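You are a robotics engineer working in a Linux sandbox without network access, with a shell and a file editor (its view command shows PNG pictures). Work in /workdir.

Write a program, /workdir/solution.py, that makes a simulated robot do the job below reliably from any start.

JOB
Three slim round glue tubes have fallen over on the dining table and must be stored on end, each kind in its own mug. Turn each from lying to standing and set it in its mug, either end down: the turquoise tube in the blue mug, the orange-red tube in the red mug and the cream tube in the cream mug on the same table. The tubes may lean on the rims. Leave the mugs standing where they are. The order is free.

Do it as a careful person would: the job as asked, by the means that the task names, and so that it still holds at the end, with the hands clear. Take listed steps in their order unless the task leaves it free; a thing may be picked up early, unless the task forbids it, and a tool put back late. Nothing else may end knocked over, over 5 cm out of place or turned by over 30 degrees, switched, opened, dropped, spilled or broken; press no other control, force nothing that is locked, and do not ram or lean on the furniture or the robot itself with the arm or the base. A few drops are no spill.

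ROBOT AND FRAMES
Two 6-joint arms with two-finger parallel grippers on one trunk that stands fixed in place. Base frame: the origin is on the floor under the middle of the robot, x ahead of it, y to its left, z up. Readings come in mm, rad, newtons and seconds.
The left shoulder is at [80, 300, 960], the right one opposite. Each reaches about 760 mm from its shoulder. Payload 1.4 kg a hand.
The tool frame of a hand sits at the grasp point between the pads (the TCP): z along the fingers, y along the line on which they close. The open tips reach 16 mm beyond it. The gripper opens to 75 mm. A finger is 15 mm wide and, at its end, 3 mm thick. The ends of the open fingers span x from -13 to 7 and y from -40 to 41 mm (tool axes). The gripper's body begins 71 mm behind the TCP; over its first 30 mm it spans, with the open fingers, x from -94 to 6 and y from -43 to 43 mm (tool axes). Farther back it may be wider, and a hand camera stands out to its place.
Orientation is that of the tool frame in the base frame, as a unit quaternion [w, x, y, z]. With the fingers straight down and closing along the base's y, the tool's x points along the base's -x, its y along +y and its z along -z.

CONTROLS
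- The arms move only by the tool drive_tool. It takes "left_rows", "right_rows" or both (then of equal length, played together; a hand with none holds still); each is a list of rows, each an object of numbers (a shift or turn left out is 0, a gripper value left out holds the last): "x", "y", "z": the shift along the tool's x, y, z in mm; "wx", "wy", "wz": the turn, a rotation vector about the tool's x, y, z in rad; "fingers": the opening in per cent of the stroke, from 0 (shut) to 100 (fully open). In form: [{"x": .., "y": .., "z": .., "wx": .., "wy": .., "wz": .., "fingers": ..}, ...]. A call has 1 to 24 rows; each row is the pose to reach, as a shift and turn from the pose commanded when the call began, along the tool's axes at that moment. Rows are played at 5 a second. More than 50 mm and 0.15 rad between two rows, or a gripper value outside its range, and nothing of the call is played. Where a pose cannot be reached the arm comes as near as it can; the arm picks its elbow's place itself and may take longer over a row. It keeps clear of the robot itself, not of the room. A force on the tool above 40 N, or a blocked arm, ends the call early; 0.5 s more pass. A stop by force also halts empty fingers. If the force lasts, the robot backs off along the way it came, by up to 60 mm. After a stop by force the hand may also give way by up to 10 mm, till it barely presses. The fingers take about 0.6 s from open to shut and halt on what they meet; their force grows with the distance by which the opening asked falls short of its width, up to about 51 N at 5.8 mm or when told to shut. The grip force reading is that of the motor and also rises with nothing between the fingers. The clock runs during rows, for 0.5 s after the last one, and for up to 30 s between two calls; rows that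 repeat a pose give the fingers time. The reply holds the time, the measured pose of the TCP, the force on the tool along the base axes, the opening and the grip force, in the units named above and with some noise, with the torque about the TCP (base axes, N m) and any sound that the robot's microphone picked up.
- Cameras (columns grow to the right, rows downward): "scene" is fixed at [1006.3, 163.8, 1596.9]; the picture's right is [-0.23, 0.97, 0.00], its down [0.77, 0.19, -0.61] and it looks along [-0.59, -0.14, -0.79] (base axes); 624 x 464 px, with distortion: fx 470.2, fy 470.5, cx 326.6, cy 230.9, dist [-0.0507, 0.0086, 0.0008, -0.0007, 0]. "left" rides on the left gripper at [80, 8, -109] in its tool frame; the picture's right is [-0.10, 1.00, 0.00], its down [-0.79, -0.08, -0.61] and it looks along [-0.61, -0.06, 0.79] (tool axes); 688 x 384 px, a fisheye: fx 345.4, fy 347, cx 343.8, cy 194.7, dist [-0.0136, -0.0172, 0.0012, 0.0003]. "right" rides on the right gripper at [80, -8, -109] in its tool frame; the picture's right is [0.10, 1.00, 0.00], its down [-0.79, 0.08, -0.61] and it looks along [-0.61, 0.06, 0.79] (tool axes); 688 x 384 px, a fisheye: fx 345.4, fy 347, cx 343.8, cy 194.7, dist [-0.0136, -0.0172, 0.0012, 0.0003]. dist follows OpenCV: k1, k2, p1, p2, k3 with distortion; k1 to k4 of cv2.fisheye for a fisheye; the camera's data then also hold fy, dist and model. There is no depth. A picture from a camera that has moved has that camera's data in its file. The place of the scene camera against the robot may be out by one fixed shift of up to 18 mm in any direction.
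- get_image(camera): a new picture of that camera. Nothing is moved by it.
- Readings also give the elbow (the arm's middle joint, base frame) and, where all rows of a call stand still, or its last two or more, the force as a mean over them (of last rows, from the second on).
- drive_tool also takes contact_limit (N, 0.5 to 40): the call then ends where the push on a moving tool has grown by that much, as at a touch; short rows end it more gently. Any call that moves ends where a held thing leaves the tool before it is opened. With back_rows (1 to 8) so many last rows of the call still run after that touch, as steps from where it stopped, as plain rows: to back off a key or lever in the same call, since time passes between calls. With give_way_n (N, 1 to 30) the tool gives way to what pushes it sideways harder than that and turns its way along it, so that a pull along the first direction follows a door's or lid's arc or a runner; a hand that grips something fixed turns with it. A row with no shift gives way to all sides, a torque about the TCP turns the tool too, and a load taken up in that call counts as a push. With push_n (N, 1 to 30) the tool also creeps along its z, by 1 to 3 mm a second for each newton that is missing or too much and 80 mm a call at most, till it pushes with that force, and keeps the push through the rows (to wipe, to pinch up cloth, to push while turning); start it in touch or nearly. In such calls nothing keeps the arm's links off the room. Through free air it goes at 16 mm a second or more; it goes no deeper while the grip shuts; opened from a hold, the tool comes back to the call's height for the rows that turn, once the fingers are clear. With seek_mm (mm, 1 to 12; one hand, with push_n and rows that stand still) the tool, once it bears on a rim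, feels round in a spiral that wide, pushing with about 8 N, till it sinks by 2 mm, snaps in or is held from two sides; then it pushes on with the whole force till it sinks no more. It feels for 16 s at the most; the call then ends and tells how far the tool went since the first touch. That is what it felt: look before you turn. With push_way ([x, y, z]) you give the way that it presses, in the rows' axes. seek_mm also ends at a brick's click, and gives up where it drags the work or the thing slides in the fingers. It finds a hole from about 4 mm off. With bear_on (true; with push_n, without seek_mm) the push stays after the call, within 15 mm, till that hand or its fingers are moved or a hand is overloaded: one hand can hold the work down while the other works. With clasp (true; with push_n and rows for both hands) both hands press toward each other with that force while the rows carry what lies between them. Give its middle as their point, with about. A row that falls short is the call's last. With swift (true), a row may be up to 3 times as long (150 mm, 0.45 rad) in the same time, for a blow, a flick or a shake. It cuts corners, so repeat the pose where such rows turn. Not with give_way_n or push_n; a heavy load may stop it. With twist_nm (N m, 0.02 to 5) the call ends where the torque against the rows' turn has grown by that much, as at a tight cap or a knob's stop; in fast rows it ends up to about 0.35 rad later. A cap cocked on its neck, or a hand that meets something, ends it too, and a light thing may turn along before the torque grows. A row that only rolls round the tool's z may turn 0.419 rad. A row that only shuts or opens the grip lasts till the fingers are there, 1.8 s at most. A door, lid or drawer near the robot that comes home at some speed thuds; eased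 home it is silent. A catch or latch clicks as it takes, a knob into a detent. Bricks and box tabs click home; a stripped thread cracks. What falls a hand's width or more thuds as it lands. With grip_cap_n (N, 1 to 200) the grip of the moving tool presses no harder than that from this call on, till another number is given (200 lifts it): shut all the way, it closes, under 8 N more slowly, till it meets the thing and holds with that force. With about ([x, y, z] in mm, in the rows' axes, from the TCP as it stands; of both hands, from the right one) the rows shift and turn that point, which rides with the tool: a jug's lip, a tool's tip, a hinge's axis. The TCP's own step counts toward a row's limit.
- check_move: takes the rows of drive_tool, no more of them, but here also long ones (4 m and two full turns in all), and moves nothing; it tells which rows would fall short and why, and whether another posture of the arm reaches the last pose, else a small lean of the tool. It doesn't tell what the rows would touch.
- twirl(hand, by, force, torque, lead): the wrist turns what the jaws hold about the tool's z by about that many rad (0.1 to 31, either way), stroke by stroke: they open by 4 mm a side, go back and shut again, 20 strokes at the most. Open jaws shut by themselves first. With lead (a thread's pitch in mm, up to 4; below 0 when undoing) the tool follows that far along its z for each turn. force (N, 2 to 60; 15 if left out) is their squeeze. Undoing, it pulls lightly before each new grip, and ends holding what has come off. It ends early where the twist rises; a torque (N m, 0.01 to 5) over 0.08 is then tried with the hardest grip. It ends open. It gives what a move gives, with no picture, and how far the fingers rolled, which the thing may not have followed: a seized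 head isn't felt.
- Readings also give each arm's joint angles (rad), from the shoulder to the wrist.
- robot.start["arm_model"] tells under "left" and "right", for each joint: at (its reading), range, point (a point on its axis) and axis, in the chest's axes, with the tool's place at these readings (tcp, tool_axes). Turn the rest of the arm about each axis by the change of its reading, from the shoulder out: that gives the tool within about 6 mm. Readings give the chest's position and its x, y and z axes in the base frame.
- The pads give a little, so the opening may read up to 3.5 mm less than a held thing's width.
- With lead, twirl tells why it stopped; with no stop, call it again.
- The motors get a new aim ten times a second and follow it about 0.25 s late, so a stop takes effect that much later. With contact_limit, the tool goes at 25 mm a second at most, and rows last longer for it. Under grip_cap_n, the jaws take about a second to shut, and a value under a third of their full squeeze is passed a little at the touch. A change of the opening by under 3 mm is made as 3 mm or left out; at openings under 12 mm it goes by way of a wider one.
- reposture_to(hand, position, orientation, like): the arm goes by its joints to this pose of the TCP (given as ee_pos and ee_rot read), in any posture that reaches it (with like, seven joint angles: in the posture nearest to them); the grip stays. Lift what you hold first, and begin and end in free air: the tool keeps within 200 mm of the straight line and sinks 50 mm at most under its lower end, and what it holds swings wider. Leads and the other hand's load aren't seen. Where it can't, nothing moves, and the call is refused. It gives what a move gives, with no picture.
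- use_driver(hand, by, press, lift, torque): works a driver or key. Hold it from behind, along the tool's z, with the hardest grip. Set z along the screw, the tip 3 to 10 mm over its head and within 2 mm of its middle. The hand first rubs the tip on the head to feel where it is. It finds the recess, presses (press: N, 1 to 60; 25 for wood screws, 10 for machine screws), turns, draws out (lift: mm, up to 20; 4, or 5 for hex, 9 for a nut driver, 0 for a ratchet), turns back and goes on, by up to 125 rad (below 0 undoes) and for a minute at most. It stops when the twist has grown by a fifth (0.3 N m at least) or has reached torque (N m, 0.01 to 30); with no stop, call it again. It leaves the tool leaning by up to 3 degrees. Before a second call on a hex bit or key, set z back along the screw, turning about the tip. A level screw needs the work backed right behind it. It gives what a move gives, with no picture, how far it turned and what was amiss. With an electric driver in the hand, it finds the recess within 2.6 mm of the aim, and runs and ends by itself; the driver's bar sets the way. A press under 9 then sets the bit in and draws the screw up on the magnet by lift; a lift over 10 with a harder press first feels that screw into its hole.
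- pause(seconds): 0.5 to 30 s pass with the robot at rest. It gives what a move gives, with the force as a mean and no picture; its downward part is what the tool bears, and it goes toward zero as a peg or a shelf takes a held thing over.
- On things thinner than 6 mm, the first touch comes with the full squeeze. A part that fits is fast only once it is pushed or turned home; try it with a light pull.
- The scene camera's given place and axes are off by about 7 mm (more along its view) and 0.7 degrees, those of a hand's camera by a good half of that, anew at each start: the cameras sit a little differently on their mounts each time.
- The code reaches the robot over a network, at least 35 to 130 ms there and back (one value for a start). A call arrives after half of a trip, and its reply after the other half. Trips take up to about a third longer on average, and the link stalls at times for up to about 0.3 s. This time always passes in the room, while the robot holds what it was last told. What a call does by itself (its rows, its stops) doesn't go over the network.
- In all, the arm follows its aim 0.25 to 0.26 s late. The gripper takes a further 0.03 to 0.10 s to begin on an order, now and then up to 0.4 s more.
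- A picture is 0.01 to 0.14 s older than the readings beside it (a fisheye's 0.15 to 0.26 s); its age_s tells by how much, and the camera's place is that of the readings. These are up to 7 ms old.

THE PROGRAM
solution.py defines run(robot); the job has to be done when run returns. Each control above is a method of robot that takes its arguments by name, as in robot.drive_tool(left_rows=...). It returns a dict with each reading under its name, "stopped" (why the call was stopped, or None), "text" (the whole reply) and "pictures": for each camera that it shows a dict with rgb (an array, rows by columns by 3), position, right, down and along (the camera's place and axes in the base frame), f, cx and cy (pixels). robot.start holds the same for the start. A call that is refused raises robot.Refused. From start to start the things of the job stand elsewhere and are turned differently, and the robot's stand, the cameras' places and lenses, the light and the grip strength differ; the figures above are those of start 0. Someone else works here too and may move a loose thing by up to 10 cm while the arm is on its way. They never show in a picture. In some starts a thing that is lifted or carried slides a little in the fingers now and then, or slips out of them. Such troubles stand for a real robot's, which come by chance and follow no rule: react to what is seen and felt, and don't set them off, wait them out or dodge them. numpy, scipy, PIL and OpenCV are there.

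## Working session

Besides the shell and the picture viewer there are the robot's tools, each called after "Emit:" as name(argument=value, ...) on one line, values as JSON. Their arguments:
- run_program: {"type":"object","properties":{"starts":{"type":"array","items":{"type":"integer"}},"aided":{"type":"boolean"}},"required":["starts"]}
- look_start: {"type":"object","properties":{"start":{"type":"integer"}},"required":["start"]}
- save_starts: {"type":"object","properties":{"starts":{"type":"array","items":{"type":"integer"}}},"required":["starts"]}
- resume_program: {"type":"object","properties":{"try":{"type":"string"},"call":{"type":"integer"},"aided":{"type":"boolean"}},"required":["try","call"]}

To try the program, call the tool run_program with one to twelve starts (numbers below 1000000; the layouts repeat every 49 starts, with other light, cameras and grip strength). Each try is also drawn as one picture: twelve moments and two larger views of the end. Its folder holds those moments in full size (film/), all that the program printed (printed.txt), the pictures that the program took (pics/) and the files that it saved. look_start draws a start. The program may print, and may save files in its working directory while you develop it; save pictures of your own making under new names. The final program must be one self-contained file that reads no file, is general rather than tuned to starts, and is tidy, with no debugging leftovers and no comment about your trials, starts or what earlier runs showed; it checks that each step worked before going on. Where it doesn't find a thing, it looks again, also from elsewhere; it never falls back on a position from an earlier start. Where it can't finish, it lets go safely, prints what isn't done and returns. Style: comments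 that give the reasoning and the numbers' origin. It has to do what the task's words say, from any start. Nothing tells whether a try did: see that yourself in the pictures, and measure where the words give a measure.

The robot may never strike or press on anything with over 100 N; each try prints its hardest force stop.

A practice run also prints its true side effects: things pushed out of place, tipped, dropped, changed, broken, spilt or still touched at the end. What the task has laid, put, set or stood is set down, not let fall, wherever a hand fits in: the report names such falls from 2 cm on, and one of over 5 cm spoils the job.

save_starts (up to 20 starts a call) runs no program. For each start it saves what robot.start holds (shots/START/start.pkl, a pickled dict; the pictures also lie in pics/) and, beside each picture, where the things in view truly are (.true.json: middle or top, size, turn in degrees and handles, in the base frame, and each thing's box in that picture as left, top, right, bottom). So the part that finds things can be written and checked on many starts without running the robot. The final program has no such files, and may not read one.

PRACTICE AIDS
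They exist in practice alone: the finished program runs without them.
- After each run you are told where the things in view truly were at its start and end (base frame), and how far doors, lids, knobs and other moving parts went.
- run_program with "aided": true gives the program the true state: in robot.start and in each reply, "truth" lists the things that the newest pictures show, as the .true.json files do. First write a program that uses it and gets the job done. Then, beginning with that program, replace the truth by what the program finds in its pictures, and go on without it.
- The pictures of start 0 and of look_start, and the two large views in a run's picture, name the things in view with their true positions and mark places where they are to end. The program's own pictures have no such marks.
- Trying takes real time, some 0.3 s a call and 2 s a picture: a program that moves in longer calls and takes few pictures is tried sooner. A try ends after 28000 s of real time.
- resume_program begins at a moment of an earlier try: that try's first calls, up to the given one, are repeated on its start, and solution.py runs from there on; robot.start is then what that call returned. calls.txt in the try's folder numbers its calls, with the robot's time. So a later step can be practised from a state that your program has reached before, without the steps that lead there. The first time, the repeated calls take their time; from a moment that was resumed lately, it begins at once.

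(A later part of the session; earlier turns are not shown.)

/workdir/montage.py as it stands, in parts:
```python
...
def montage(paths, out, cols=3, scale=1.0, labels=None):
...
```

Emit:
run_program(starts=[3,4,5], aided=true)

```text
start 3: the program ran to its end; ended at 56 s after 72 calls; force stops 0; side effects: glue stick is still touched; picture: runs/005_start3/film.png
truly, at the start (base frame, mm): glue tube middle [325.0, -120.0, 774.0], turned -90.0 degrees; mug middle [597.0, -11.0, 807.0], turned 73.0 degrees; glue tube middle [295.0, 0.0, 774.0], turned -90.0 degrees; mug middle [417.0, 190.0, 807.0], turned 166.0 degrees; glue tube middle [475.0, -200.0, 774.0], turned -90.0 degrees; mug middle [784.0, -172.0, 807.0], turned -13.0 degrees; mobile phone middle [460.0, 370.0, 765.0], turned -140.0 degrees
truly, at the end (base frame, mm): glue tube middle [562.0, -51.0, 959.0], turned -63.0 degrees; mug middle [597.0, -11.0, 807.0], turned 73.0 degrees; glue tube middle [295.0, 0.0, 774.0], turned -90.0 degrees; mug middle [417.0, 190.0, 807.0], turned 166.0 degrees; glue tube middle [475.0, -200.0, 774.0], turned -90.0 degrees; mug middle [784.0, -172.0, 807.0], turned -13.0 degrees; mobile phone middle [460.0, 370.0, 765.0], turned -140.0 degrees; remote control middle [935.0, 10.0, 779.0], turned -114.0 degrees
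truly, parts that move: remote control channel button slides from 0 (shut) to 3 (open) mm: -0 at the start, -0 to -0 on the way, -0 at the end; remote control power button slides from 0 (shut) to 3 (open) mm: -0 at the start, -0 to -0 on the way, -0 at the end
5 stop  q [0.42, 0.82, 1.32, 1.21, 1.48, 0.41]
[([323.0, -119.0, 829.0], -92.0, 89, [814.0, 844.0])]
up t 26.4 at [ 419.7 -198.1  979.9] err [-0.3  1.9 -0.1] rot [ 0.1  0.6 -0.4] F [4.0, 2.6, -0.6] open 27.0 50.9 stop  q [0.27, 0.41, 1.31, 1.25, 1.58, 0.1]
up fix t 27.2 at [ 420.2 -199.9  983. ] err [0.2 0.1 3. ] rot [ 0.3 -0.3  0.3] F [5.3, 1.8, 2.1] open 27.0 50.8 stop  q [0.27, 0.4, 1.32, 1.24, 1.58, 0.09]
[([368.0, -206.0, 957.0], -82.0, 112, [915.0, 999.0])]
L t 30.7 at [ 431.9  202.2 1003.9] err [1.9 2.2 3.9] rot [0.4 0.1 1. ] F [5.7, 0.6, 1.9] open 75.0 0.0 stop  q [0.11, 0.12, 1.68, 0.88, 1.04, -0.8]
L fix t 31.4 at [430.4 199.2 999.3] err [ 0.4 -0.8 -0.7] rot [-0.4 -0.2  0. ] F [4.4, -0.3, 2.0] open 75.0 0.1 stop  q [0.11, 0.11, 1.7, 0.86, 1.02, -0.8]
pose t 34.2 at [ 477.9 -199.8 1017.7] err [-2.1  0.2 -2.3] rot [-0.4  0.6  0.5] F [5.5, 1.5, 1.0] open 27.0 50.9 stop  q [0.25, 0.08, 1.74, 0.55, 1.62, 0.04]
[([447.0, -203.0, 966.0], -80.0, 146, [896.0, 1037.0])]
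pose t 38.1 at [ 519.9 -201.3 1018.6] err [-0.1 -1.3 -1.4] rot [-0.2  0.3 -0.4] F [6.6, 2.5, -1.1] open 27.0 50.4 stop  q [0.23, -0.0, 2.27, -0.48, 1.64, 0.01]
[([521.0, -199.0, 959.0], -80.0, 178, [884.0, 1035.0])]
pose t 40.3 at [ 559.   -54.5 1026.6] err [-1.  -4.5  6.6] rot [ 0.5 -1.1 -0.4] F [-6.8, -4.2, -0.5] open 27.0 51.2 stop  q [0.45, 0.29, 1.92, -0.45, 1.54, -0.01]
[([562.0, -54.0, 967.0], -63.0, 178, [891.0, 1042.0])]
pose t 43.4 at [ 650.  -293.3 1021.6] err [0.1 6.7 1.6] rot [-0.1  0.1  0.8] F [-4.2, -0.2, 1.2] open 27.0 51.8 stop  q [0.01, 0.42, 1.74, -0.38, 1.57, -0.0]
[([653.0, -293.0, 963.0], -89.0, 178, [887.0, 1038.0])]
pose t 46.6 at [ 761.5 -205.1 1024.5] err [ 1.5 -5.1  4.5] rot [-0.1 -0.1 -0.7] F [-12.0, -2.1, -3.4] open 27.0 51.1 stop  q [0.14, 0.92, 0.91, -0.05, 1.58, 0.0]
[([765.0, -207.0, 965.0], -83.0, 178, [889.0, 1040.0])]
pose t 50.2 at [ 604.3 -198.4 1008.3] err [  4.3   1.6 -11.7] rot [-0.1  1.4  0.2] F [6.5, 1.4, -0.6] open 27.0 50.8 stop  q [0.06, 0.35, 1.87, -0.39, 1.11, -0.1]
[([602.0, -195.0, 949.0], -60.0, 177, [873.0, 1025.0])]
pose t 53.8 at [ 599.4 -200.6 1018.8] err [-0.6 -0.6 -1.2] rot [-0.5 -0.1  0.6] F [1.3, -0.4, -0.2] open 27.0 51.2 stop  q [0.31, 0.32, 1.89, -0.41, 2.04, 0.1]
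[([604.0, -202.0, 959.0], -99.0, 179, [883.0, 1034.0])]
pose t 56.2 at [ 560.3  -51.  1019.7] err [ 0.3 -1.  -0.3] rot [ 0.3 -0.1 -1. ] F [0.1, -1.0, -3.6] open 27.0 51.1 stop  q [0.46, 0.31, 1.9, -0.44, 1.56, 0.0]
[([562.0, -51.0, 959.0], -63.0, 178, [883.0, 1034.0])]

start 4: the program ran to its end; ended at 57 s after 72 calls; force stops 0; side effects: none; picture: runs/005_start4/film.png
truly, at the start (base frame, mm): glue tube middle [275.0, -70.0, 774.0], turned -90.0 degrees; mug middle [545.0, 73.0, 807.0], turned 11.0 degrees; glue tube middle [245.0, 50.0, 774.0], turned -90.0 degrees; mug middle [391.0, 237.0, 807.0], turned -61.0 degrees; glue tube middle [425.0, -150.0, 774.0], turned -90.0 degrees; mug middle [709.0, -94.0, 807.0], turned 176.0 degrees; mobile phone middle [410.0, 420.0, 765.0], turned -140.0 degrees
truly, at the end (base frame, mm): glue tube middle [278.0, -68.0, 774.0], turned -91.0 degrees; mug middle [545.0, 73.0, 807.0], turned 11.0 degrees; glue tube middle [245.0, 50.0, 774.0], turned -90.0 degrees; mug middle [391.0, 237.0, 807.0], turned -61.0 degrees; glue tube middle [425.0, -150.0, 774.0], turned -90.0 degrees; mug middle [709.0, -94.0, 807.0], turned 176.0 degrees; mobile phone middle [410.0, 420.0, 765.0], turned -140.0 degrees; remote control middle [885.0, 60.0, 779.0], turned -114.0 degrees; notebook middle [880.0, 72.0, 765.0], turned -108.0 degrees; remote control channel button middle [922.0, 44.0, 792.0], slid to -0.0 (shut 0.0, open 3.0)
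truly, parts that move: remote control channel button slides from 0 (shut) to 3 (open) mm: -0 at the start, -0 to -0 on the way, -0 at the end; remote control power button slides from 0 (shut) to 3 (open) mm: -0 at the start, -0 to -0 on the way, -0 at the end
, 1.45, 0.57]
[([279.0, -69.0, 778.0], -91.0, 93, [758.0, 797.0])]
up t 25.6 at [330.3 -71.2 835.8] err [ -89.6  128.8 -144.1] rot [-2.3 22.8 -9.4] F [0.7, 0.6, 0.7] open 0.0 42.0 stop stopped in row 1 (right hand): the held thing left the tool; q [0.58, 0.74, 1.44, 1.14, 1.45, 0.56]
up fix t 27.7 at [ 419.  -199.5  974.3] err [-1.   0.5 -5.7] rot [ 0.1  0.9 -0.1] F [-0.6, 0.5, -3.0] open 0.0 41.7 stop  q [0.27, 0.42, 1.33, 1.24, 1.58, 0.09]
[([278.0, -68.0, 774.0], -91.0, 90, [759.0, 789.0])]
L t 31.2 at [430.6 201.4 997.7] err [ 0.6  1.4 -2.3] rot [0.5 0.7 0.4] F [6.1, 0.3, 2.0] open 75.1 0.1 stop  q [0.11, 0.12, 1.69, 0.87, 1.03, -0.8]
L fix t 32.0 at [430.3 199.8 999.4] err [ 0.3 -0.2 -0.6] rot [-0.2  0.3 -0. ] F [3.8, 0.7, 1.3] open 75.1 0.0 stop  q [0.11, 0.12, 1.7, 0.87, 1.02, -0.81]
pose t 34.8 at [ 481.2 -199.  1025.2] err [1.2 1.  5.2] rot [ 0.  -0.1  0.2] F [6.0, 0.6, 3.5] open 0.0 42.7 stop  q [0.25, 0.08, 1.72, 0.56, 1.62, 0.05]
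[([278.0, -68.0, 774.0], -91.0, 90, [759.0, 789.0])]
pose t 38.5 at [ 519.1 -200.4 1019.5] err [-0.9 -0.4 -0.5] rot [0.1 0.1 0.1] F [0.2, 1.4, -0.6] open 0.0 42.3 stop  q [0.23, -0.01, 2.28, -0.48, 1.62, 0.01]
[([278.0, -68.0, 774.0], -91.0, 90, [759.0, 789.0])]
pose t 40.9 at [ 561.5  -55.7 1027.8] err [ 1.5 -5.7  7.8] rot [ 0.4 -1.3 -0.7] F [-4.4, -3.3, -0.7] open 0.0 42.0 stop  q [0.44, 0.3, 1.91, -0.45, 1.54, -0.01]
[([278.0, -68.0, 774.0], -91.0, 90, [759.0, 789.0])]
pose t 43.9 at [ 648.2 -295.7 1020.5] err [-1.7  4.3  0.5] rot [-0.6  0.   0.8] F [-3.6, 1.1, -0.7] open 0.0 42.4 stop  q [0.01, 0.41, 1.75, -0.39, 1.57, -0.01]
[([278.0, -68.0, 774.0], -91.0, 90, [759.0, 789.0])]
pose t 47.0 at [ 762.  -202.7 1022.4] err [ 2.  -2.7  2.4] rot [-0.2 -0.3 -0.5] F [-11.3, -2.3, -1.0] open 0.0 42.7 stop  q [0.14, 0.92, 0.92, -0.06, 1.58, -0.0]
[([278.0, -68.0, 774.0], -91.0, 90, [759.0, 789.0])]
pose t 50.6 at [ 602.8 -196.3 1008.6] err [  2.8   3.7 -11.4] rot [ 0.5  1.7 -0.2] F [6.3, 0.7, -0.4] open 0.0 42.2 stop  q [0.06, 0.35, 1.87, -0.39, 1.12, -0.09]
[([278.0, -68.0, 774.0], -91.0, 90, [759.0, 789.0])]
pose t 54.3 at [ 600.2 -201.7 1021.2] err [ 0.2 -1.7  1.2] rot [-0.5 -0.4  0.5] F [-0.8, -1.5, -1.4] open 0.0 42.2 stop  q [0.31, 0.32, 1.89, -0.41, 2.04, 0.1]
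[([278.0, -68.0, 774.0], -91.0, 90, [759.0, 789.0])]
pose t 56.7 at [ 559.9  -51.6 1021.6] err [-0.1 -1.6  1.6] rot [ 0.3  0.2 -0.8] F [3.5, 1.2, 0.1] open 0.0 42.5 stop  q [0.46, 0.31, 1.9, -0.42, 1.55, 0.0]
[([278.0, -68.0, 774.0], -91.0, 90, [759.0, 789.0])]

start 5: the program ran to its end; ended at 58 s after 72 calls; force stops 0; side effects: glue stick is still touched; picture: runs/005_start5/film.png
truly, at the start (base frame, mm): glue tube middle [325.0, -170.0, 774.0], turned -90.0 degrees; mug middle [578.0, -90.0, 807.0], turned 81.0 degrees; glue tube middle [295.0, -50.0, 774.0], turned -90.0 degrees; mug middle [451.0, 136.0, 807.0], turned 27.0 degrees; glue tube middle [475.0, -250.0, 774.0], turned -90.0 degrees; mug middle [746.0, -239.0, 807.0], turned 175.0 degrees; mobile phone middle [460.0, 320.0, 765.0], turned -140.0 degrees
truly, at the end (base frame, mm): glue tube middle [559.0, -58.0, 977.0], turned -67.0 degrees; mug middle [578.0, -90.0, 807.0], turned 81.0 degrees; glue tube middle [295.0, -50.0, 774.0], turned -90.0 degrees; mug middle [451.0, 136.0, 807.0], turned 27.0 degrees; glue tube middle [475.0, -250.0, 774.0], turned -90.0 degrees; mug middle [746.0, -239.0, 807.0], turned 175.0 degrees; mobile phone middle [460.0, 320.0, 765.0], turned -140.0 degrees
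truly, parts that move: remote control channel button slides from 0 (shut) to 3 (open) mm: -0 at the start, -0 to -0 on the way, -0 at the end; remote control power button slides from 0 (shut) to 3 (open) mm: -0 at the start, -0 to -0 on the way, -0 at the end
31, 0.76, 1.44, 1.16, 1.5, 0.31]
[([323.0, -173.0, 825.0], -85.0, 89, [810.0, 841.0])]
up t 26.6 at [ 419.7 -198.4  979.6] err [-0.3  1.6 -0.4] rot [ 0.5  0.6 -0.5] F [-4.2, -1.2, -4.6] open 26.8 55.9 stop  q [0.27, 0.41, 1.31, 1.25, 1.58, 0.1]
up fix t 27.4 at [ 420.7 -200.5  982.7] err [ 0.7 -0.5  2.7] rot [ 0.2 -0.6  0. ] F [3.9, 2.0, 0.6] open 26.8 56.7 stop  q [0.26, 0.4, 1.32, 1.24, 1.59, 0.09]
[([372.0, -211.0, 960.0], -77.0, 113, [917.0, 1002.0])]
L t 31.1 at [ 430.2  200.8 1004.2] err [0.2 0.8 4.2] rot [ 0.1 -0.3  0.4] F [7.1, 1.3, 2.9] open 75.1 0.0 stop  q [0.11, 0.11, 1.69, 0.87, 1.03, -0.8]
L fix t 31.9 at [ 429.8  199.9 1001.9] err [-0.2 -0.1  1.9] rot [-0.1 -0.4 -0.1] F [3.1, 0.6, 1.7] open 75.1 0.0 stop  q [0.11, 0.11, 1.7, 0.87, 1.02, -0.81]
pose t 34.7 at [ 477.6 -198.9 1018.9] err [-2.4  1.1 -1.1] rot [-0.3  1.2  0.6] F [1.4, 0.3, -0.3] open 26.8 56.0 stop  q [0.25, 0.09, 1.72, 0.57, 1.62, 0.05]
[([447.0, -207.0, 979.0], -80.0, 145, [908.0, 1050.0])]
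pose t 38.8 at [ 521.3 -201.2 1019. ] err [ 1.3 -1.2 -1. ] rot [ 0.   0.1 -0.2] F [3.2, 2.0, 0.1] open 26.8 56.0 stop  q [0.23, -0.0, 2.27, -0.48, 1.63, 0.01]
[([516.0, -206.0, 976.0], -84.0, 175, [900.0, 1052.0])]
pose t 41.1 at [ 558.7  -55.3 1026.5] err [-1.3 -5.3  6.5] rot [ 0.2 -1.3 -0.7] F [-5.3, -3.0, -1.4] open 26.8 55.7 stop  q [0.45, 0.29, 1.92, -0.46, 1.54, -0.01]
[([558.0, -61.0, 984.0], -67.0, 174, [907.0, 1060.0])]
pose t 44.2 at [ 650.2 -294.6 1022.2] err [0.3 5.4 2.2] rot [-0.6 -0.2  0.9] F [-3.5, -0.1, -0.9] open 26.8 55.6 stop  q [0.01, 0.42, 1.74, -0.39, 1.57, -0.01]
[([644.0, -303.0, 980.0], -93.0, 174, [904.0, 1056.0])]
pose t 47.5 at [ 762.6 -203.4 1023.7] err [ 2.6 -3.4  3.7] rot [ 0.1 -0.3 -0.3] F [-10.6, -1.4, -0.9] open 26.8 56.2 stop  q [0.14, 0.92, 0.91, -0.05, 1.57, 0.0]
[([759.0, -213.0, 982.0], -86.0, 175, [906.0, 1058.0])]
pose t 51.1 at [ 602.3 -196.4 1008.8] err [  2.3   3.6 -11.2] rot [ 0.5  1.8 -0.3] F [7.6, 1.2, -0.5] open 26.8 55.4 stop  q [0.06, 0.34, 1.87, -0.39, 1.13, -0.09]
[([598.0, -201.0, 966.0], -64.0, 175, [889.0, 1042.0])]
pose t 54.9 at [ 598.9 -202.3 1020. ] err [-1.1 -2.3  0. ] rot [-1.2 -0.3  0.7] F [5.2, 1.8, -0.6] open 26.8 56.4 stop  q [0.31, 0.32, 1.9, -0.42, 2.04, 0.08]
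[([593.0, -211.0, 977.0], -103.0, 175, [901.0, 1053.0])]
pose t 57.4 at [ 561.1  -52.  1019.8] err [ 1.1 -2.  -0.2] rot [ 0.2  0.2 -1. ] F [2.4, 0.3, -1.8] open 26.8 55.6 stop  q [0.45, 0.31, 1.9, -0.43, 1.56, 0.0]
[([559.0, -58.0, 977.0], -67.0, 175, [901.0, 1053.0])]
```

```bash
cd /workdir; for s in 3 4 5; do sed -n 5,25p runs/005_start$s/printed.txt | cut -c1-175; echo; done; cat > lg.py <<'E'
import pickle,cv2,numpy as np
def load(p): return pickle.load(open(p+'/log.pkl','rb'))
def bgr(d,c): return d['pictures'][c]['rgb'][...,::-1].copy()
E
python3 -c "
from lg import *; from montage import montage
ims=[]
for t in ('touch','shut','lift'):
  for s in (3,4,5):
    L=load(f'runs/005_start{s}'); ims.append(bgr([o for k,o in L if k==t][0]['right'],'right'))
montage(ims,'v/a.png',3,0.85)
"
```

```text
over fix t 8.5 at [ 379.5 -119.8  880.5] err [-0.5  0.2  0.5] rot [-0.2 -0.   0.1] F [-4.7, -3.3, 0.1] open 75.0 0.0 stop  q [0.46, 0.56, 1.49, 1.08, 1.57, 0.46]
pre t 9.9 at [ 379.2 -120.7  822.1] err [-0.7 -0.7 -2.9] rot [-0.9 -0.2 -0.1] F [-4.9, -1.6, -0.9] open 75.0 0.0 stop  q [0.43, 0.83, 1.35, 1.16, 1.5, 0.43]
pre fix t 10.7 at [ 380.7 -119.8  824.5] err [ 0.7  0.2 -0.5] rot [-0.   0.1 -0.1] F [-5.3, -0.9, 0.8] open 75.0 0.1 stop  q [0.42, 0.83, 1.33, 1.17, 1.48, 0.42]
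near t 11.8 at [ 381.1 -119.4  794.5] err [1.1 0.6 2.5] rot [ 0.1 -0.1  0.2] F [-0.5, 0.2, 2.0] open 75.0 0.0 stop  q [0.42, 0.88, 1.37, 1.08, 1.48, 0.41]
down t 12.6 at [ 380.8 -119.4  791.2] err [-0.3  0.  -0.3] rot [ 0.  -0.   0.1] F [0.6, 1.3, 1.4] open 75.0 0.1 stop  q [0.43, 0.88, 1.38, 1.07, 1.48, 0.41]
down t 13.4 at [ 381.5 -119.3  789.1] err [0.7 0.1 0.9] rot [-0.  -0.1 -0.1] F [-0.9, 0.2, 2.4] open 75.0 0.1 stop  q [0.43, 0.89, 1.38, 1.06, 1.48, 0.41]
down t 14.2 at [ 381.9 -119.2  786.3] err [0.4 0.1 0.2] rot [ 0.  -0.   0.1] F [0.1, 0.3, 1.2] open 75.0 0.1 stop  q [0.43, 0.9, 1.38, 1.06, 1.48, 0.41]
down t 14.9 at [ 381.8 -119.6  783.5] err [-0.1 -0.4  0.2] rot [0. 0. 0.] F [0.4, -0.3, 2.2] open 75.0 0.0 stop  q [0.42, 0.9, 1.38, 1.05, 1.48, 0.41]
down t 15.7 at [ 381.8 -119.3  780.5] err [0.  0.3 0. ] rot [0. 0. 0.] F [0.5, 0.6, 1.5] open 75.0 0.2 stop  q [0.43, 0.91, 1.38, 1.04, 1.48, 0.41]
down t 16.5 at [ 382.  -118.9  777.3] err [ 0.2  0.4 -0.2] rot [0. 0. 0.] F [0.1, -0.9, 1.5] open 75.0 0.1 stop  q [0.43, 0.92, 1.38, 1.03, 1.48, 0.41]
down t 17.2 at [ 381.9 -118.6  776.8] err [-0.1  0.3  2.5] rot [0. 0. 0.] F [-2.6, -1.1, 5.7] open 75.0 0.1 stop  q [0.43, 0.92, 1.38, 1.03, 1.48, 0.41]
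down t 18.0 at [ 382.2 -118.6  776.6] err [0.3 0.  2.8] rot [0. 0. 0.] F [-0.1, 0.0, 3.4] open 75.0 0.1 stop  q [0.43, 0.92, 1.38, 1.03, 1.48, 0.41]
up t 18.9 at [ 382.1 -118.6  776.9] err [-0.1  0.  -2.7] rot [0. 0. 0.] F [-1.2, 0.3, 2.9] open 75.0 0.0 stop  q [0.43, 0.92, 1.38, 1.03, 1.48, 0.41]
up t 19.6 at [ 382.3 -119.   777. ] err [ 0.2 -0.4 -2.9] rot [0. 0. 0.] F [1.4, 1.5, 1.4] open 74.9 0.1 stop  q [0.42, 0.92, 1.38, 1.03, 1.48, 0.41]
up t 20.4 at [ 382.3 -119.4  777.8] err [ 0.  -0.4 -2.2] rot [ 0.1  0.1 -0.1] F [0.8, 1.6, -1.5] open 75.0 0.1 stop  q [0.42, 0.91, 1.38, 1.03, 1.48, 0.41]
up t 21.2 at [ 380.7 -120.   778. ] err [-1.6 -0.6 -2.8] rot [-0.1  0.4  0. ] F [-0.6, 0.0, 0.3] open 75.0 0.1 stop  q [0.42, 0.92, 1.38, 1.04, 1.48, 0.41]
shut t 23.2 at [ 380.2 -119.5  778.2] err [-0.5  0.5  0.2] rot [0.1 0.1 0.1] F [4.3, 2.2, 0.1] open 27.0 51.0 stop  q [0.42, 0.91, 1.38, 1.04, 1.48, 0.41]
[([325.0, -118.0, 774.0], -92.0, 90, [760.0, 788.0])]
lift t 24.3 at [ 378.8 -121.   833.1] err [-1.4 -1.5 -5.1] rot [-0.1  0.5  0. ] F [0.2, -0.9, -2.2] open 27.0 50.5 stop  q [0.42, 0.82, 1.32, 1.21, 1.48, 0.41]
[([323.0, -119.0, 829.0], -92.0, 89, [814.0, 844.0])]
up t 26.4 at [ 419.7 -198.1  979.9] err [-0.3  1.9 -0.1] rot [ 0.1  0.6 -0.4] F [4.0, 2.6, -0.6] open 27.0 50.9 stop  q [0.27, 0.41, 1.31, 1.25, 1.58, 0.1]

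over fix t 8.9 at [329.  -68.2 880. ] err [-1.   1.8  0. ] rot [ 0.  0. -0.] F [0.2, 1.4, 0.9] open 75.1 0.0 stop  q [0.64, 0.5, 1.59, 1.04, 1.57, 0.64]
pre t 10.3 at [329.2 -73.5 823.4] err [-0.7 -3.5 -1.6] rot [-1.1 -0.2 -0.1] F [-7.0, -3.1, 1.3] open 75.1 0.1 stop  q [0.58, 0.74, 1.49, 1.08, 1.47, 0.58]
pre fix t 11.1 at [329.3 -70.8 823.4] err [-0.7 -0.8 -1.6] rot [-0.1  0.3 -0.2] F [-3.6, -2.8, -0.2] open 75.1 0.1 stop  q [0.58, 0.75, 1.48, 1.09, 1.46, 0.58]
near t 12.1 at [334.4 -67.4 794.7] err [4.4 2.6 2.7] rot [ 0.5 -0.4  0.2] F [0.6, 1.6, 1.5] open 75.1 0.0 stop  q [0.58, 0.81, 1.5, 1.0, 1.45, 0.57]
down t 12.9 at [333.1 -68.2 791.5] err [-1.3 -0.8 -0.2] rot [-0.1  0.2  0. ] F [-4.0, -2.1, 2.8] open 75.1 0.0 stop  q [0.58, 0.81, 1.51, 0.99, 1.45, 0.57]
down t 13.7 at [333.6 -67.9 789.1] err [0.5 0.3 0.6] rot [ 0.1 -0.1 -0. ] F [-0.3, 0.4, 1.3] open 75.1 0.1 stop  q [0.58, 0.82, 1.51, 0.98, 1.45, 0.57]
down t 14.4 at [332.6 -68.2 786.5] err [-1.  -0.3  0.4] rot [-0.1  0.1  0. ] F [-0.2, -0.6, 3.0] open 75.1 0.1 stop  q [0.58, 0.82, 1.51, 0.97, 1.45, 0.57]
down t 15.2 at [333.2 -68.1 783.4] err [ 0.6  0.1 -0.1] rot [0. 0. 0.] F [-0.7, 0.1, 0.9] open 75.1 0.2 stop  q [0.58, 0.83, 1.52, 0.96, 1.45, 0.57]
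down t 15.9 at [332.4 -68.2 779.1] err [-0.8 -0.1 -1.3] rot [0. 0. 0.] F [3.3, 2.6, 1.4] open 75.1 0.1 stop  q [0.58, 0.84, 1.52, 0.95, 1.45, 0.57]
down t 16.7 at [332.1 -68.8 778.1] err [-0.3 -0.6  2. ] rot [-0.   0.1  0. ] F [-2.5, -0.8, 2.9] open 75.1 0.1 stop  q [0.58, 0.84, 1.52, 0.95, 1.45, 0.57]
down t 17.5 at [332.1 -68.5 778. ] err [0.  0.3 2.9] rot [0. 0. 0.] F [-0.7, -0.7, 3.7] open 75.1 0.0 stop  q [0.58, 0.84, 1.52, 0.95, 1.45, 0.57]
down t 18.2 at [332.5 -68.5 777.7] err [0.4 0.  2.7] rot [ 0.  -0.1 -0. ] F [-1.4, -0.8, 4.7] open 75.1 0.1 stop  q [0.58, 0.84, 1.52, 0.95, 1.45, 0.57]
up t 19.1 at [332.2 -68.8 778.1] err [-0.3 -0.3 -2.6] rot [-0.   0.1  0. ] F [-2.2, -1.3, 3.1] open 75.1 0.0 stop  q [0.58, 0.84, 1.52, 0.95, 1.45, 0.57]
up t 19.8 at [332.  -68.6 778.3] err [-0.2  0.2 -2.8] rot [0. 0. 0.] F [-1.2, 0.5, 2.6] open 75.1 0.1 stop  q [0.58, 0.84, 1.52, 0.95, 1.45, 0.57]
up t 20.6 at [332.2 -68.9 778.4] err [ 0.2 -0.3 -2.9] rot [0. 0. 0.] F [-0.6, 0.1, 2.0] open 75.1 0.1 stop  q [0.58, 0.84, 1.52, 0.95, 1.45, 0.57]
up t 21.3 at [332.1 -69.  778.6] err [-0.1 -0.1 -2.8] rot [-0.1  0.1 -0.1] F [-0.7, 1.2, -0.7] open 75.1 0.0 stop  q [0.58, 0.84, 1.52, 0.96, 1.45, 0.57]
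shut t 23.3 at [331.9 -69.  778.5] err [-0.2  0.  -0.1] rot [ 0.  -0.   0.1] F [0.8, 0.5, -0.5] open 27.0 54.9 stop  q [0.58, 0.84, 1.52, 0.96, 1.45, 0.57]
[([275.0, -70.0, 774.0], -90.0, 90, [760.0, 788.0])]
lift t 24.4 at [330.5 -69.8 832.1] err [-1.4 -0.8 -6.4] rot [-0.3  0.6  0.2] F [0.6, 0.4, -2.4] open 28.1 0.1 stop  q [0.58, 0.75, 1.45, 1.13, 1.45, 0.57]
[([279.0, -69.0, 778.0], -91.0, 93, [758.0, 797.0])]
up t 25.6 at [330.3 -71.2 835.8] err [ -89.6  128.8 -144.1] rot [-2.3 22.8 -9.4] F [0.7, 0.6, 0.7] open 0.0 42.0 stop stopped in row 1 (right hand): the held thing left the to

over fix t 8.2 at [ 380.  -170.6  878.9] err [ 0.  -0.6 -1.1] rot [-0.6 -0.1  0.1] F [1.0, 0.1, 1.0] open 75.1 0.0 stop  q [0.35, 0.49, 1.61, 1.04, 1.58, 0.35]
pre t 9.7 at [ 377.8 -169.9  822.7] err [-2.1  0.1 -2.3] rot [-0.6 -0.2 -0.4] F [-7.2, -1.3, 0.3] open 75.1 0.1 stop  q [0.32, 0.75, 1.48, 1.11, 1.52, 0.32]
pre fix t 10.5 at [ 380.9 -170.4  825.1] err [ 0.9 -0.4  0.1] rot [ 0.1 -0.1  0.1] F [-6.4, -1.0, 0.0] open 75.1 0.1 stop  q [0.31, 0.76, 1.46, 1.12, 1.5, 0.31]
near t 11.6 at [ 381.9 -169.8  794.9] err [1.9 0.2 2.9] rot [ 0.1 -0.1  0.1] F [1.4, 2.1, 1.7] open 75.1 0.1 stop  q [0.31, 0.82, 1.49, 1.03, 1.51, 0.31]
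down t 12.4 at [ 382.2 -169.   791.7] err [ 0.3  0.8 -0.2] rot [0. 0. 0.] F [0.3, 0.7, 3.4] open 75.1 0.1 stop  q [0.32, 0.82, 1.49, 1.03, 1.5, 0.31]
down t 13.2 at [ 381.2 -169.9  788. ] err [-1.  -0.9 -0.7] rot [-0.1  0.1  0. ] F [-3.2, -0.8, 1.6] open 75.1 0.1 stop  q [0.32, 0.83, 1.5, 1.02, 1.5, 0.31]
down t 14.0 at [ 381.5 -169.8  785.3] err [0.3 0.1 0.3] rot [0. 0. 0.] F [-0.6, 0.4, 1.3] open 75.1 0.1 stop  q [0.32, 0.84, 1.5, 1.01, 1.5, 0.31]
down t 14.8 at [ 381.5 -170.1  782.3] err [ 0.  -0.3  0. ] rot [ 0.1 -0.1 -0. ] F [-3.4, -1.2, 1.9] open 75.1 0.1 stop  q [0.31, 0.84, 1.5, 1.0, 1.5, 0.31]
down t 15.6 at [ 381.  -169.8  780.4] err [-0.5  0.3  1.1] rot [-0.1  0.2  0. ] F [-1.8, 0.3, 2.9] open 75.1 0.0 stop  q [0.32, 0.85, 1.5, 1.0, 1.51, 0.31]
down t 16.4 at [ 381.2 -169.7  780.3] err [0.2 0.1 2.9] rot [0. 0. 0.] F [-1.6, -0.3, 3.4] open 75.1 0.0 stop  q [0.31, 0.85, 1.5, 1.0, 1.51, 0.31]
down t 17.2 at [ 381.5 -169.6  780. ] err [0.3 0.1 2.7] rot [ 0.1 -0.1 -0. ] F [0.5, 1.0, 4.5] open 75.1 0.1 stop  q [0.32, 0.85, 1.5, 1.0, 1.5, 0.31]
down t 18.0 at [ 381.6 -169.6  780.1] err [0.1 0.  3.1] rot [0. 0. 0.] F [-0.8, 0.4, 7.1] open 75.1 0.0 stop  q [0.32, 0.85, 1.5, 1.0, 1.5, 0.31]
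up t 18.9 at [ 381.4 -169.6  780.3] err [-0.2  0.  -2.8] rot [0.  0.1 0. ] F [0.4, 0.6, 4.6] open 75.1 0.1 stop  q [0.32, 0.85, 1.5, 1.0, 1.5, 0.31]
up t 19.6 at [ 381.4 -169.8  780.5] err [ 0.  -0.2 -2.8] rot [0. 0. 0.] F [2.4, 2.1, 3.3] open 74.9 0.1 stop  q [0.32, 0.85, 1.5, 1.0, 1.5, 0.31]
up t 20.4 at [ 381.  -170.2  780.6] err [-0.4 -0.4 -2.9] rot [-0.1 -0.   0. ] F [1.0, 0.8, 2.4] open 75.1 0.0 stop  q [0.32, 0.85, 1.5, 1.0, 1.5, 0.31]
up t 21.2 at [ 380.9 -170.4  780.9] err [-0.1 -0.2 -2.7] rot [0. 0. 0.] F [1.9, 0.3, 1.2] open 75.1 0.0 stop  q [0.31, 0.85, 1.5, 1.0, 1.5, 0.31]
shut t 23.2 at [ 380.1 -170.1  780.3] err [-0.8  0.3 -0.6] rot [-0.   0.2  0. ] F [-3.0, -1.5, 0.8] open 26.8 56.2 stop  q [0.32, 0.85, 1.5, 1.0, 1.5, 0.31]
[([325.0, -173.0, 774.0], -85.0, 90, [759.0, 789.0])]
lift t 24.4 at [ 378.3 -170.8  831.9] err [-1.8 -0.7 -8.4] rot [-0.2  0.7 -0.1] F [4.4, 1.6, -2.2] open 26.8 56.0 stop  q [0.31, 0.76, 1.44, 1.16, 1.5, 0.31]
[([323.0, -173.0, 825.0], -85.0, 89, [810.0, 841.0])]
up t 26.6 at [ 419.7 -198.4  979.6] err [-0.3  1.6 -0.4] rot [ 0.5  0.6 -0.5] F [-4.2, -1.2, -4.6] open 26.8 55.9 stop  q [0.27, 0.41, 1.31, 1.25, 1.58, 0.1]
```

View /workdir/v/a.png

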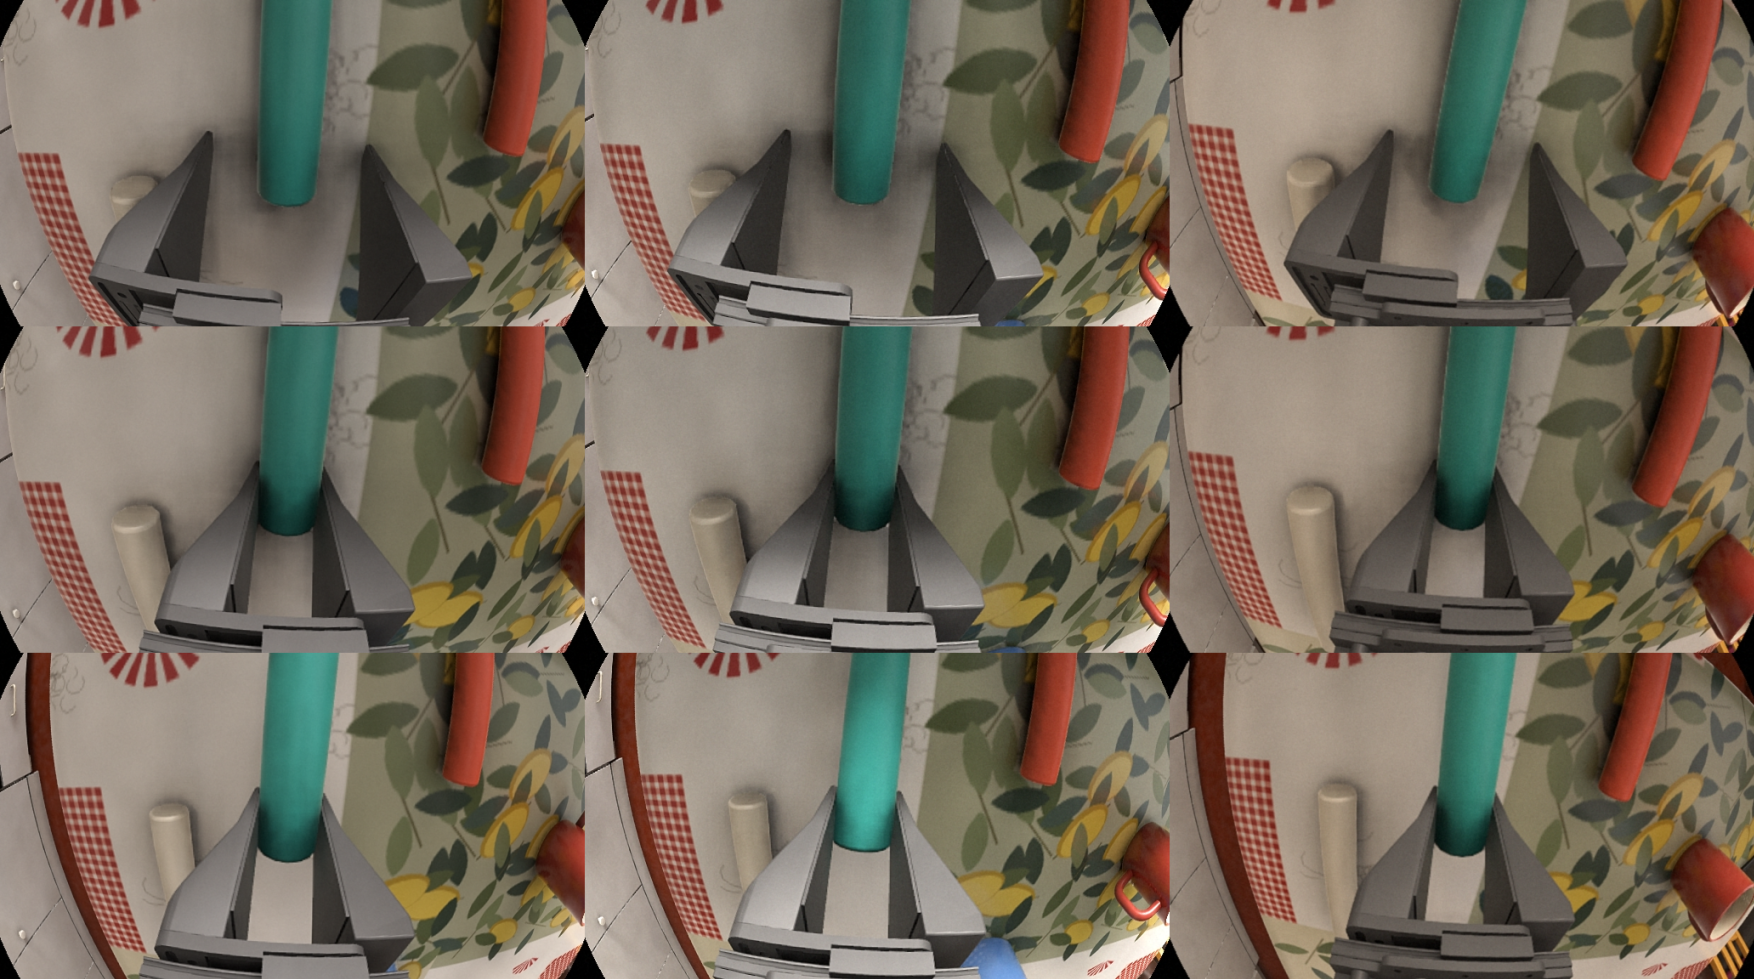

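```bash
cd /workdir; python3 -c "
from lg import *; from montage import montage
L=load('runs/005_start5'); P=[o for k,o in L if k=='p']
ims=[bgr(P[i][c],c) for i in (2,3,5) for c in ('scene','left','right')]
montage(ims,'v/a.png',3,0.9)
"
```

```text
(no output)
```

View /workdir/v/a.png

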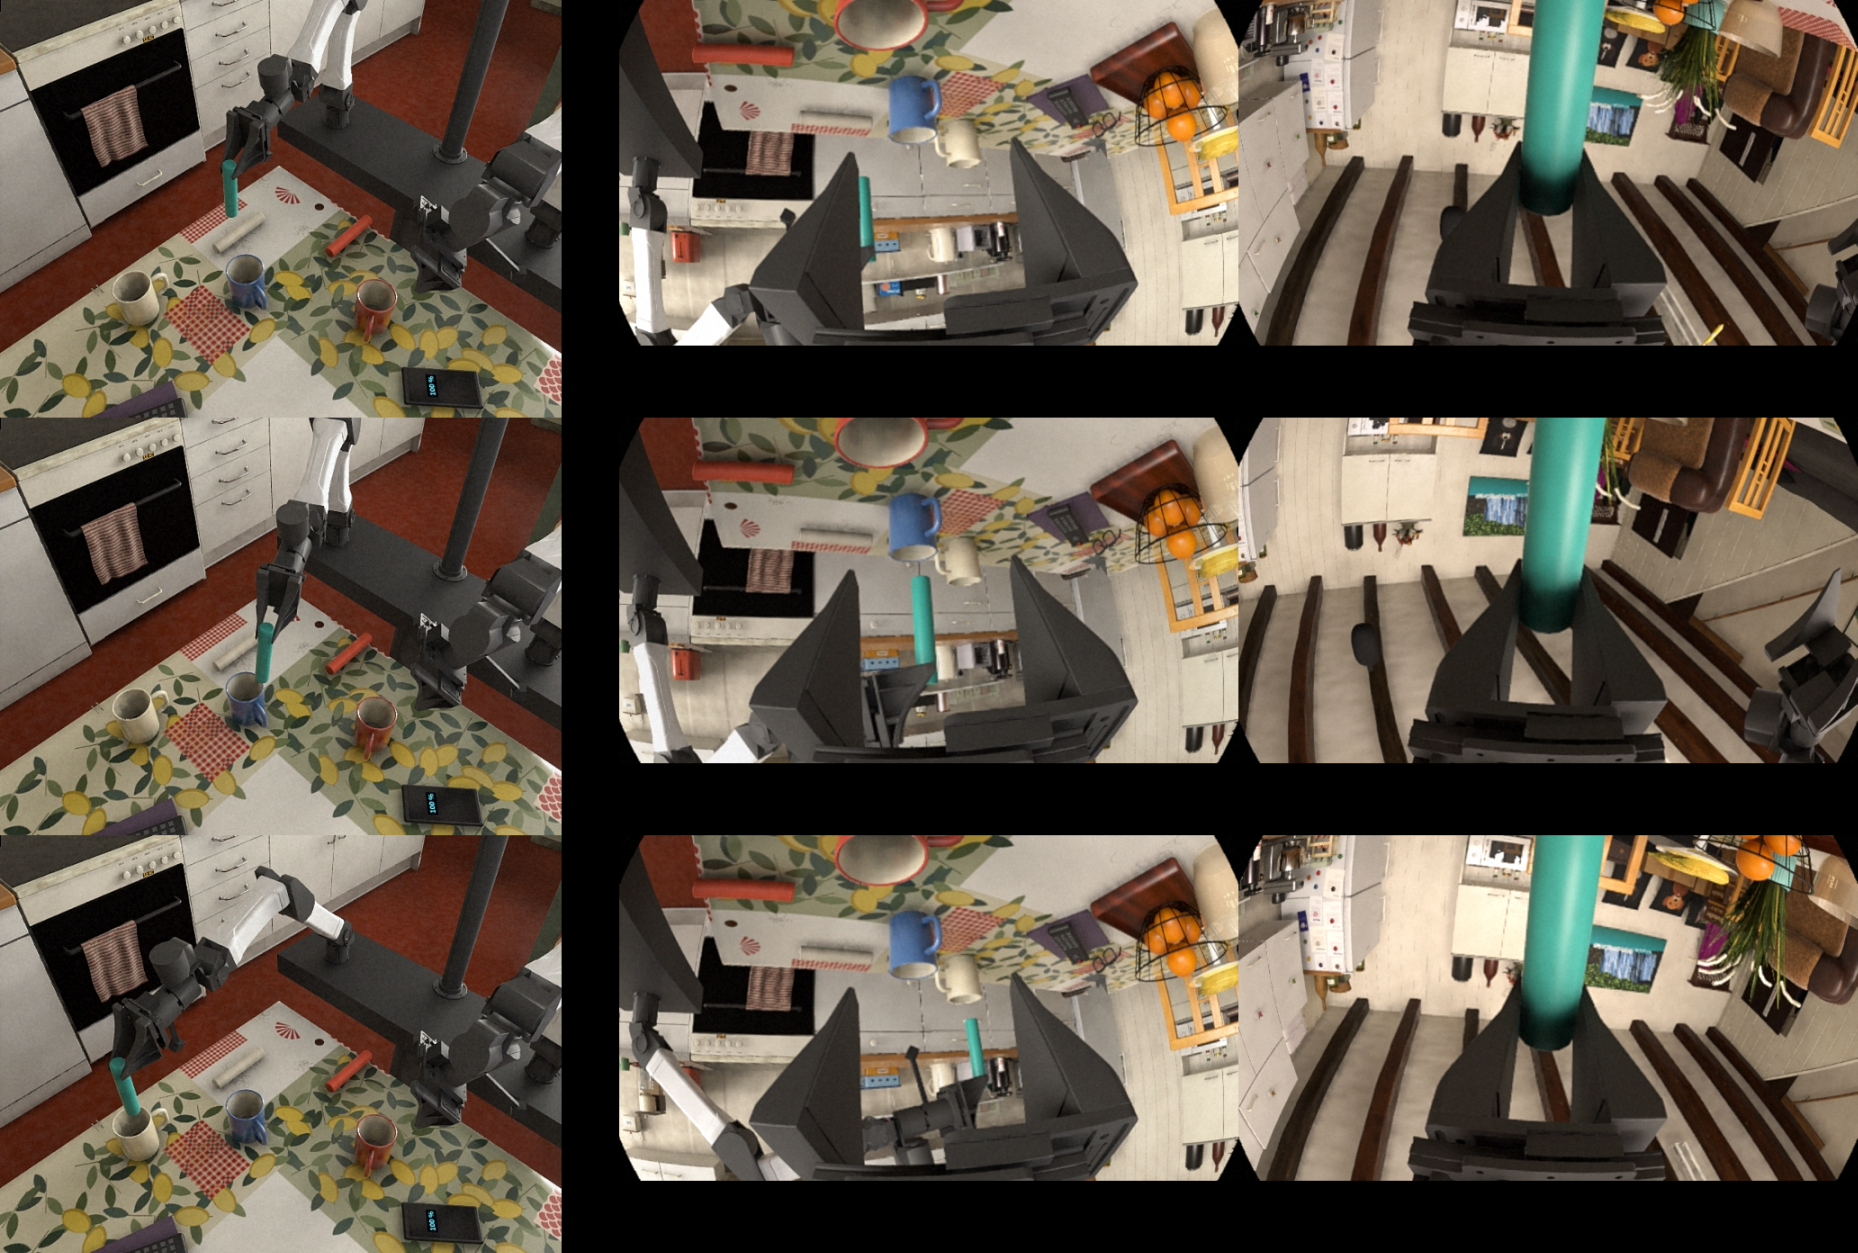

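```bash
mkdir -p /workdir/src; cd /workdir; cat > src/a_head.py <<'E'
import copy

import cv2
import numpy as np
from scipy.optimize import least_squares
from scipy.spatial.transform import Rotation

TABLE = 760.0
TUBE_LENGTH, TUBE_RADIUS = 150.0, 14.0
MUG_RADIUS, MUG_BORE, MUG_HANDLE = 39.0, 35.0, 78.0
RIM, MUG_FLOOR = TABLE + 94.0, TABLE + 9.0
UP = np.array([0.0, 0.0, 1.0])


def unit(v):
    v = np.asarray(v, float)
    return v / (np.linalg.norm(v, axis=-1, keepdims=True) + 1e-12)


def turn(vector):
    return Rotation.from_rotvec(vector).as_matrix()


def turn_between(a, b):
    """Rotation vector, in base axes, that takes the frame a to the frame b."""
    return Rotation.from_matrix(b @ a.T).as_rotvec()


def heading(angle):
    return np.stack([np.cos(angle), np.sin(angle), np.zeros_like(angle)], -1)
E
cat > src/b_cam.py <<'E'


class View:
    """A picture with the lens and the place of the camera that took it."""

    def __init__(self, picture, pivot=None):
        self.rgb = np.ascontiguousarray(picture["rgb"])
        self.place = np.array(picture["position"], float)
        axes = np.column_stack([picture["right"], picture["down"], picture["along"]])
        self.axes = Rotation.from_matrix(axes).as_matrix()
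        self.focal = np.array([picture["f"], picture.get("fy", picture["f"])])
        self.centre = np.array([picture["cx"], picture["cy"]])
        self.dist = np.array(picture.get("dist", np.zeros(5)), float)
        self.fisheye = picture.get("model") == "fisheye"
        self.pivot = self.place if pivot is None else np.array(pivot, float)

    def moved(self, change):
        """The same picture with its camera shifted and turned about the pivot."""
        other, spin = copy.copy(self), turn(change[3:])
        other.pivot = self.pivot + change[:3]
        other.place = other.pivot + spin @ (self.place - self.pivot)
        other.axes = spin @ self.axes
        return other

    def project(self, points):
        x, y, z = np.moveaxis((points - self.place) @ self.axes, -1, 0)
        k = self.dist
        if self.fisheye:
            r = np.hypot(x, y) + 1e-9
            t = np.minimum(np.arctan2(r, z), 1.4)
            s = t * t
            scale = t * (1 + s * (k[0] + s * (k[1] + s * (k[2] + s * k[3])))) / r
            u, v = x * scale, y * scale
        else:
            z = np.maximum(z, 0.5 * np.hypot(x, y) + 1e-9)
            x, y = x / z, y / z
            s = x * x + y * y
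            scale = 1 + s * (k[0] + s * (k[1] + s * k[4]))
            u = x * scale + 2 * k[2] * x * y + k[3] * (s + 2 * x * x)
            v = y * scale + 2 * k[3] * x * y + k[2] * (s + 2 * y * y)
        return np.stack([u, v], -1) * self.focal + self.centre

    def rays(self, pixels):
        lens = np.diag([*self.focal, 1.0])
        lens[:2, 2] = self.centre
        undo = cv2.fisheye.undistortPoints if self.fisheye else cv2.undistortPoints
        flat = undo(np.array(pixels, float).reshape(-1, 1, 2), lens, self.dist)[:, 0]
        return unit(np.column_stack([flat, np.ones(len(flat))]))

    def on_plane(self, rays, height):
        way = rays @ self.axes.T
        return self.place + way * ((height - self.place[2]) / np.minimum(way[:, 2:], -0.05))


def sample(image, pixels):
    """Values of an image at an array of pixel places; zero outside of it."""
    flat = pixels.reshape(-1, 2).astype(np.float32)
    padded = np.pad(flat, ((0, -len(flat) % 256), (0, 0))).reshape(-1, 256, 2)
    values = cv2.remap(image, padded, None, cv2.INTER_LINEAR)
    return values.reshape(-1, *image.shape[2:])[:len(flat)].reshape(pixels.shape[:-1] + image.shape[2:])


def blur(image, sigma):
    return cv2.GaussianBlur(image, (0, 0), sigma)


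MAP_STEP = 2.0
MAP = np.stack(np.meshgrid(np.arange(140, 1000, MAP_STEP), np.arange(-480, 560, MAP_STEP),
                           [TABLE], indexing="ij"), -1)[:, :, 0]


def pattern_map(view):
    """The table top as seen from above, in contrasts that don't depend on the light."""
    pixels = view.project(MAP)
    colour = np.log(view.rgb.astype(np.float32) + 12)
    flat = blur(sample(blur(colour, 1.0) if view.fisheye else colour, pixels), 0.7)
    seen = sample(view.clear, pixels) > 0.99
    seen &= unit(view.place - MAP)[..., 2] > 0.35
    return flat - blur(flat, 6), seen


def match_pattern(scene, view, reach):
    """Rays of both cameras to the same spots of the cloth."""
    (ours, ours_seen), (theirs, theirs_seen) = pattern_map(view), pattern_map(scene)
    half, reach = 13, int(reach / MAP_STEP)
    box = np.ones((2 * half + 1, 2 * half + 1), np.uint8)
    usable = cv2.erode(ours_seen.astype(np.uint8), box, borderValue=0) & theirs_seen
    usable &= cv2.blur((ours ** 2).sum(-1), box.shape) > 0.08 ** 2
    theirs = np.pad(theirs, ((reach, reach), (reach, reach), (0, 0)))
    spots = np.argwhere(usable[::10, ::10]) * 10
    spots = spots[::len(spots) // 300 + 1]
    pairs = []
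    for i, j in spots:
        patch = ours[i - half:i + half + 1, j - half:j + half + 1]
        window = theirs[i - half:i + half + 2 * reach + 1, j - half:j + half + 2 * reach + 1]
        fit = cv2.matchTemplate(window, patch, cv2.TM_CCOEFF_NORMED)
        a, b = np.unravel_index(fit.argmax(), fit.shape)
        if fit[a, b] > 0.55 and 0 < min(a, b) and max(a, b) < 2 * reach:
            shift = [a - reach + peak(fit[a - 1:a + 2, b]), b - reach + peak(fit[a, b - 1:b + 2]), 0]
            pairs.append([MAP[i, j], MAP[i, j] + MAP_STEP * np.array(shift)])
    if len(pairs) < 12:
        return None
    pairs = np.array(pairs)
    _, good = cv2.findHomography(pairs[:, 0, :2], pairs[:, 1, :2], cv2.RANSAC, 3.0)
    if good is None or good.sum() < 12:
        return None
    pairs = pairs[good[:, 0] > 0]
    return unit(pairs[:, 0] - view.place) @ view.axes, unit(pairs[:, 1] - scene.place) @ scene.axes


def peak(three):
    """Where the parabola through three values has its top, from the middle one."""
    return 0.5 * (three[2] - three[0]) / max(2 * three[1] - three[0] - three[2], 1e-6)


SCENE_DOUBT = np.array([12, 12, 12, 0.01, 0.01, 0.01])
HAND_DOUBT = np.array([5, 5, 5, 0.05, 0.05, 0.05])


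def align(scene, views, scene_too=False):
    """Corrects the hand views' poses so that they show the cloth where the scene view does."""
    doubt = np.concatenate([SCENE_DOUBT * (1 if scene_too else 1e-4)] + [HAND_DOUBT] * len(views))
    change = np.zeros(len(doubt))

    def posed(x):
        return [v.moved(c) for v, c in zip([scene] + views, (x * doubt).reshape(-1, 6))]

    def misfit(x):
        top, *rest = posed(x)
        gaps = [(v.on_plane(m[0], TABLE) - top.on_plane(m[1], TABLE))[:, :2].ravel() / 2.0
                for v, m in zip(rest, matches) if m]
        return np.concatenate(gaps + [x])

    for reach in (70, 24, 8):
        top, *rest = posed(change)
        matches = [match_pattern(top, v, reach) for v in rest]
        if not any(matches):
            return scene, views, [0] * len(views)
        fit = least_squares(misfit, change, max_nfev=12)
        change = fit.x
    top, *rest = posed(change)
    return top, rest, [len(m[0]) if m else 0 for m in matches]
E
cat > t_reg.py <<'E'
exec(open('src/a_head.py').read()+open('src/b_cam.py').read())
from lg import *
import time
np.set_printoptions(precision=1,suppress=True,linewidth=200)
def mk(d,c):
    v=View(d['pictures'][c],None if c=='scene' else d[c+'_ee_pos']); v.clear=np.ones(v.rgb.shape[:2],np.float32); v.d=d; v.c=c
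    return v
for s in (3,4,5):
    L=load(f'runs/005_start{s}')
    sc=mk(L[0][1]['scene'],'scene')
    vs=[(k,mk(o[c],c)) for k,o in L[:10] for c in ('left','right') if c in o]
    t=time.time(); top,rest,n=align(sc,[v for k,v in vs[:3]],True); print('t',time.time()-t,n)
    print('scene',top.place-sc.place,np.degrees(turn_between(sc.axes,top.axes)))
    for k,v in vs:
        t=time.time(); _,(r,),n=align(top,[v])
        print(k,v.c,n,r.pivot-v.pivot,np.degrees(turn_between(v.axes,r.axes)),'%.2f'%(time.time()-t))
E
python3 t_reg.py
```

```text
Traceback (most recent call last):
  File "/workdir/t_reg.py", line 11, in <module>
    vs=[(k,mk(o[c],c)) for k,o in L[:10] for c in ('left','right') if c in o]
           ~~^^^^^^^^
  File "/workdir/t_reg.py", line 6, in mk
    v=View(d['pictures'][c],None if c=='scene' else d[c+'_ee_pos']); v.clear=np.ones(v.rgb.shape[:2],np.float32); v.d=d; v.c=c
                                                    ~^^^^^^^^^^^^^
KeyError: 'left_ee_pos'
```

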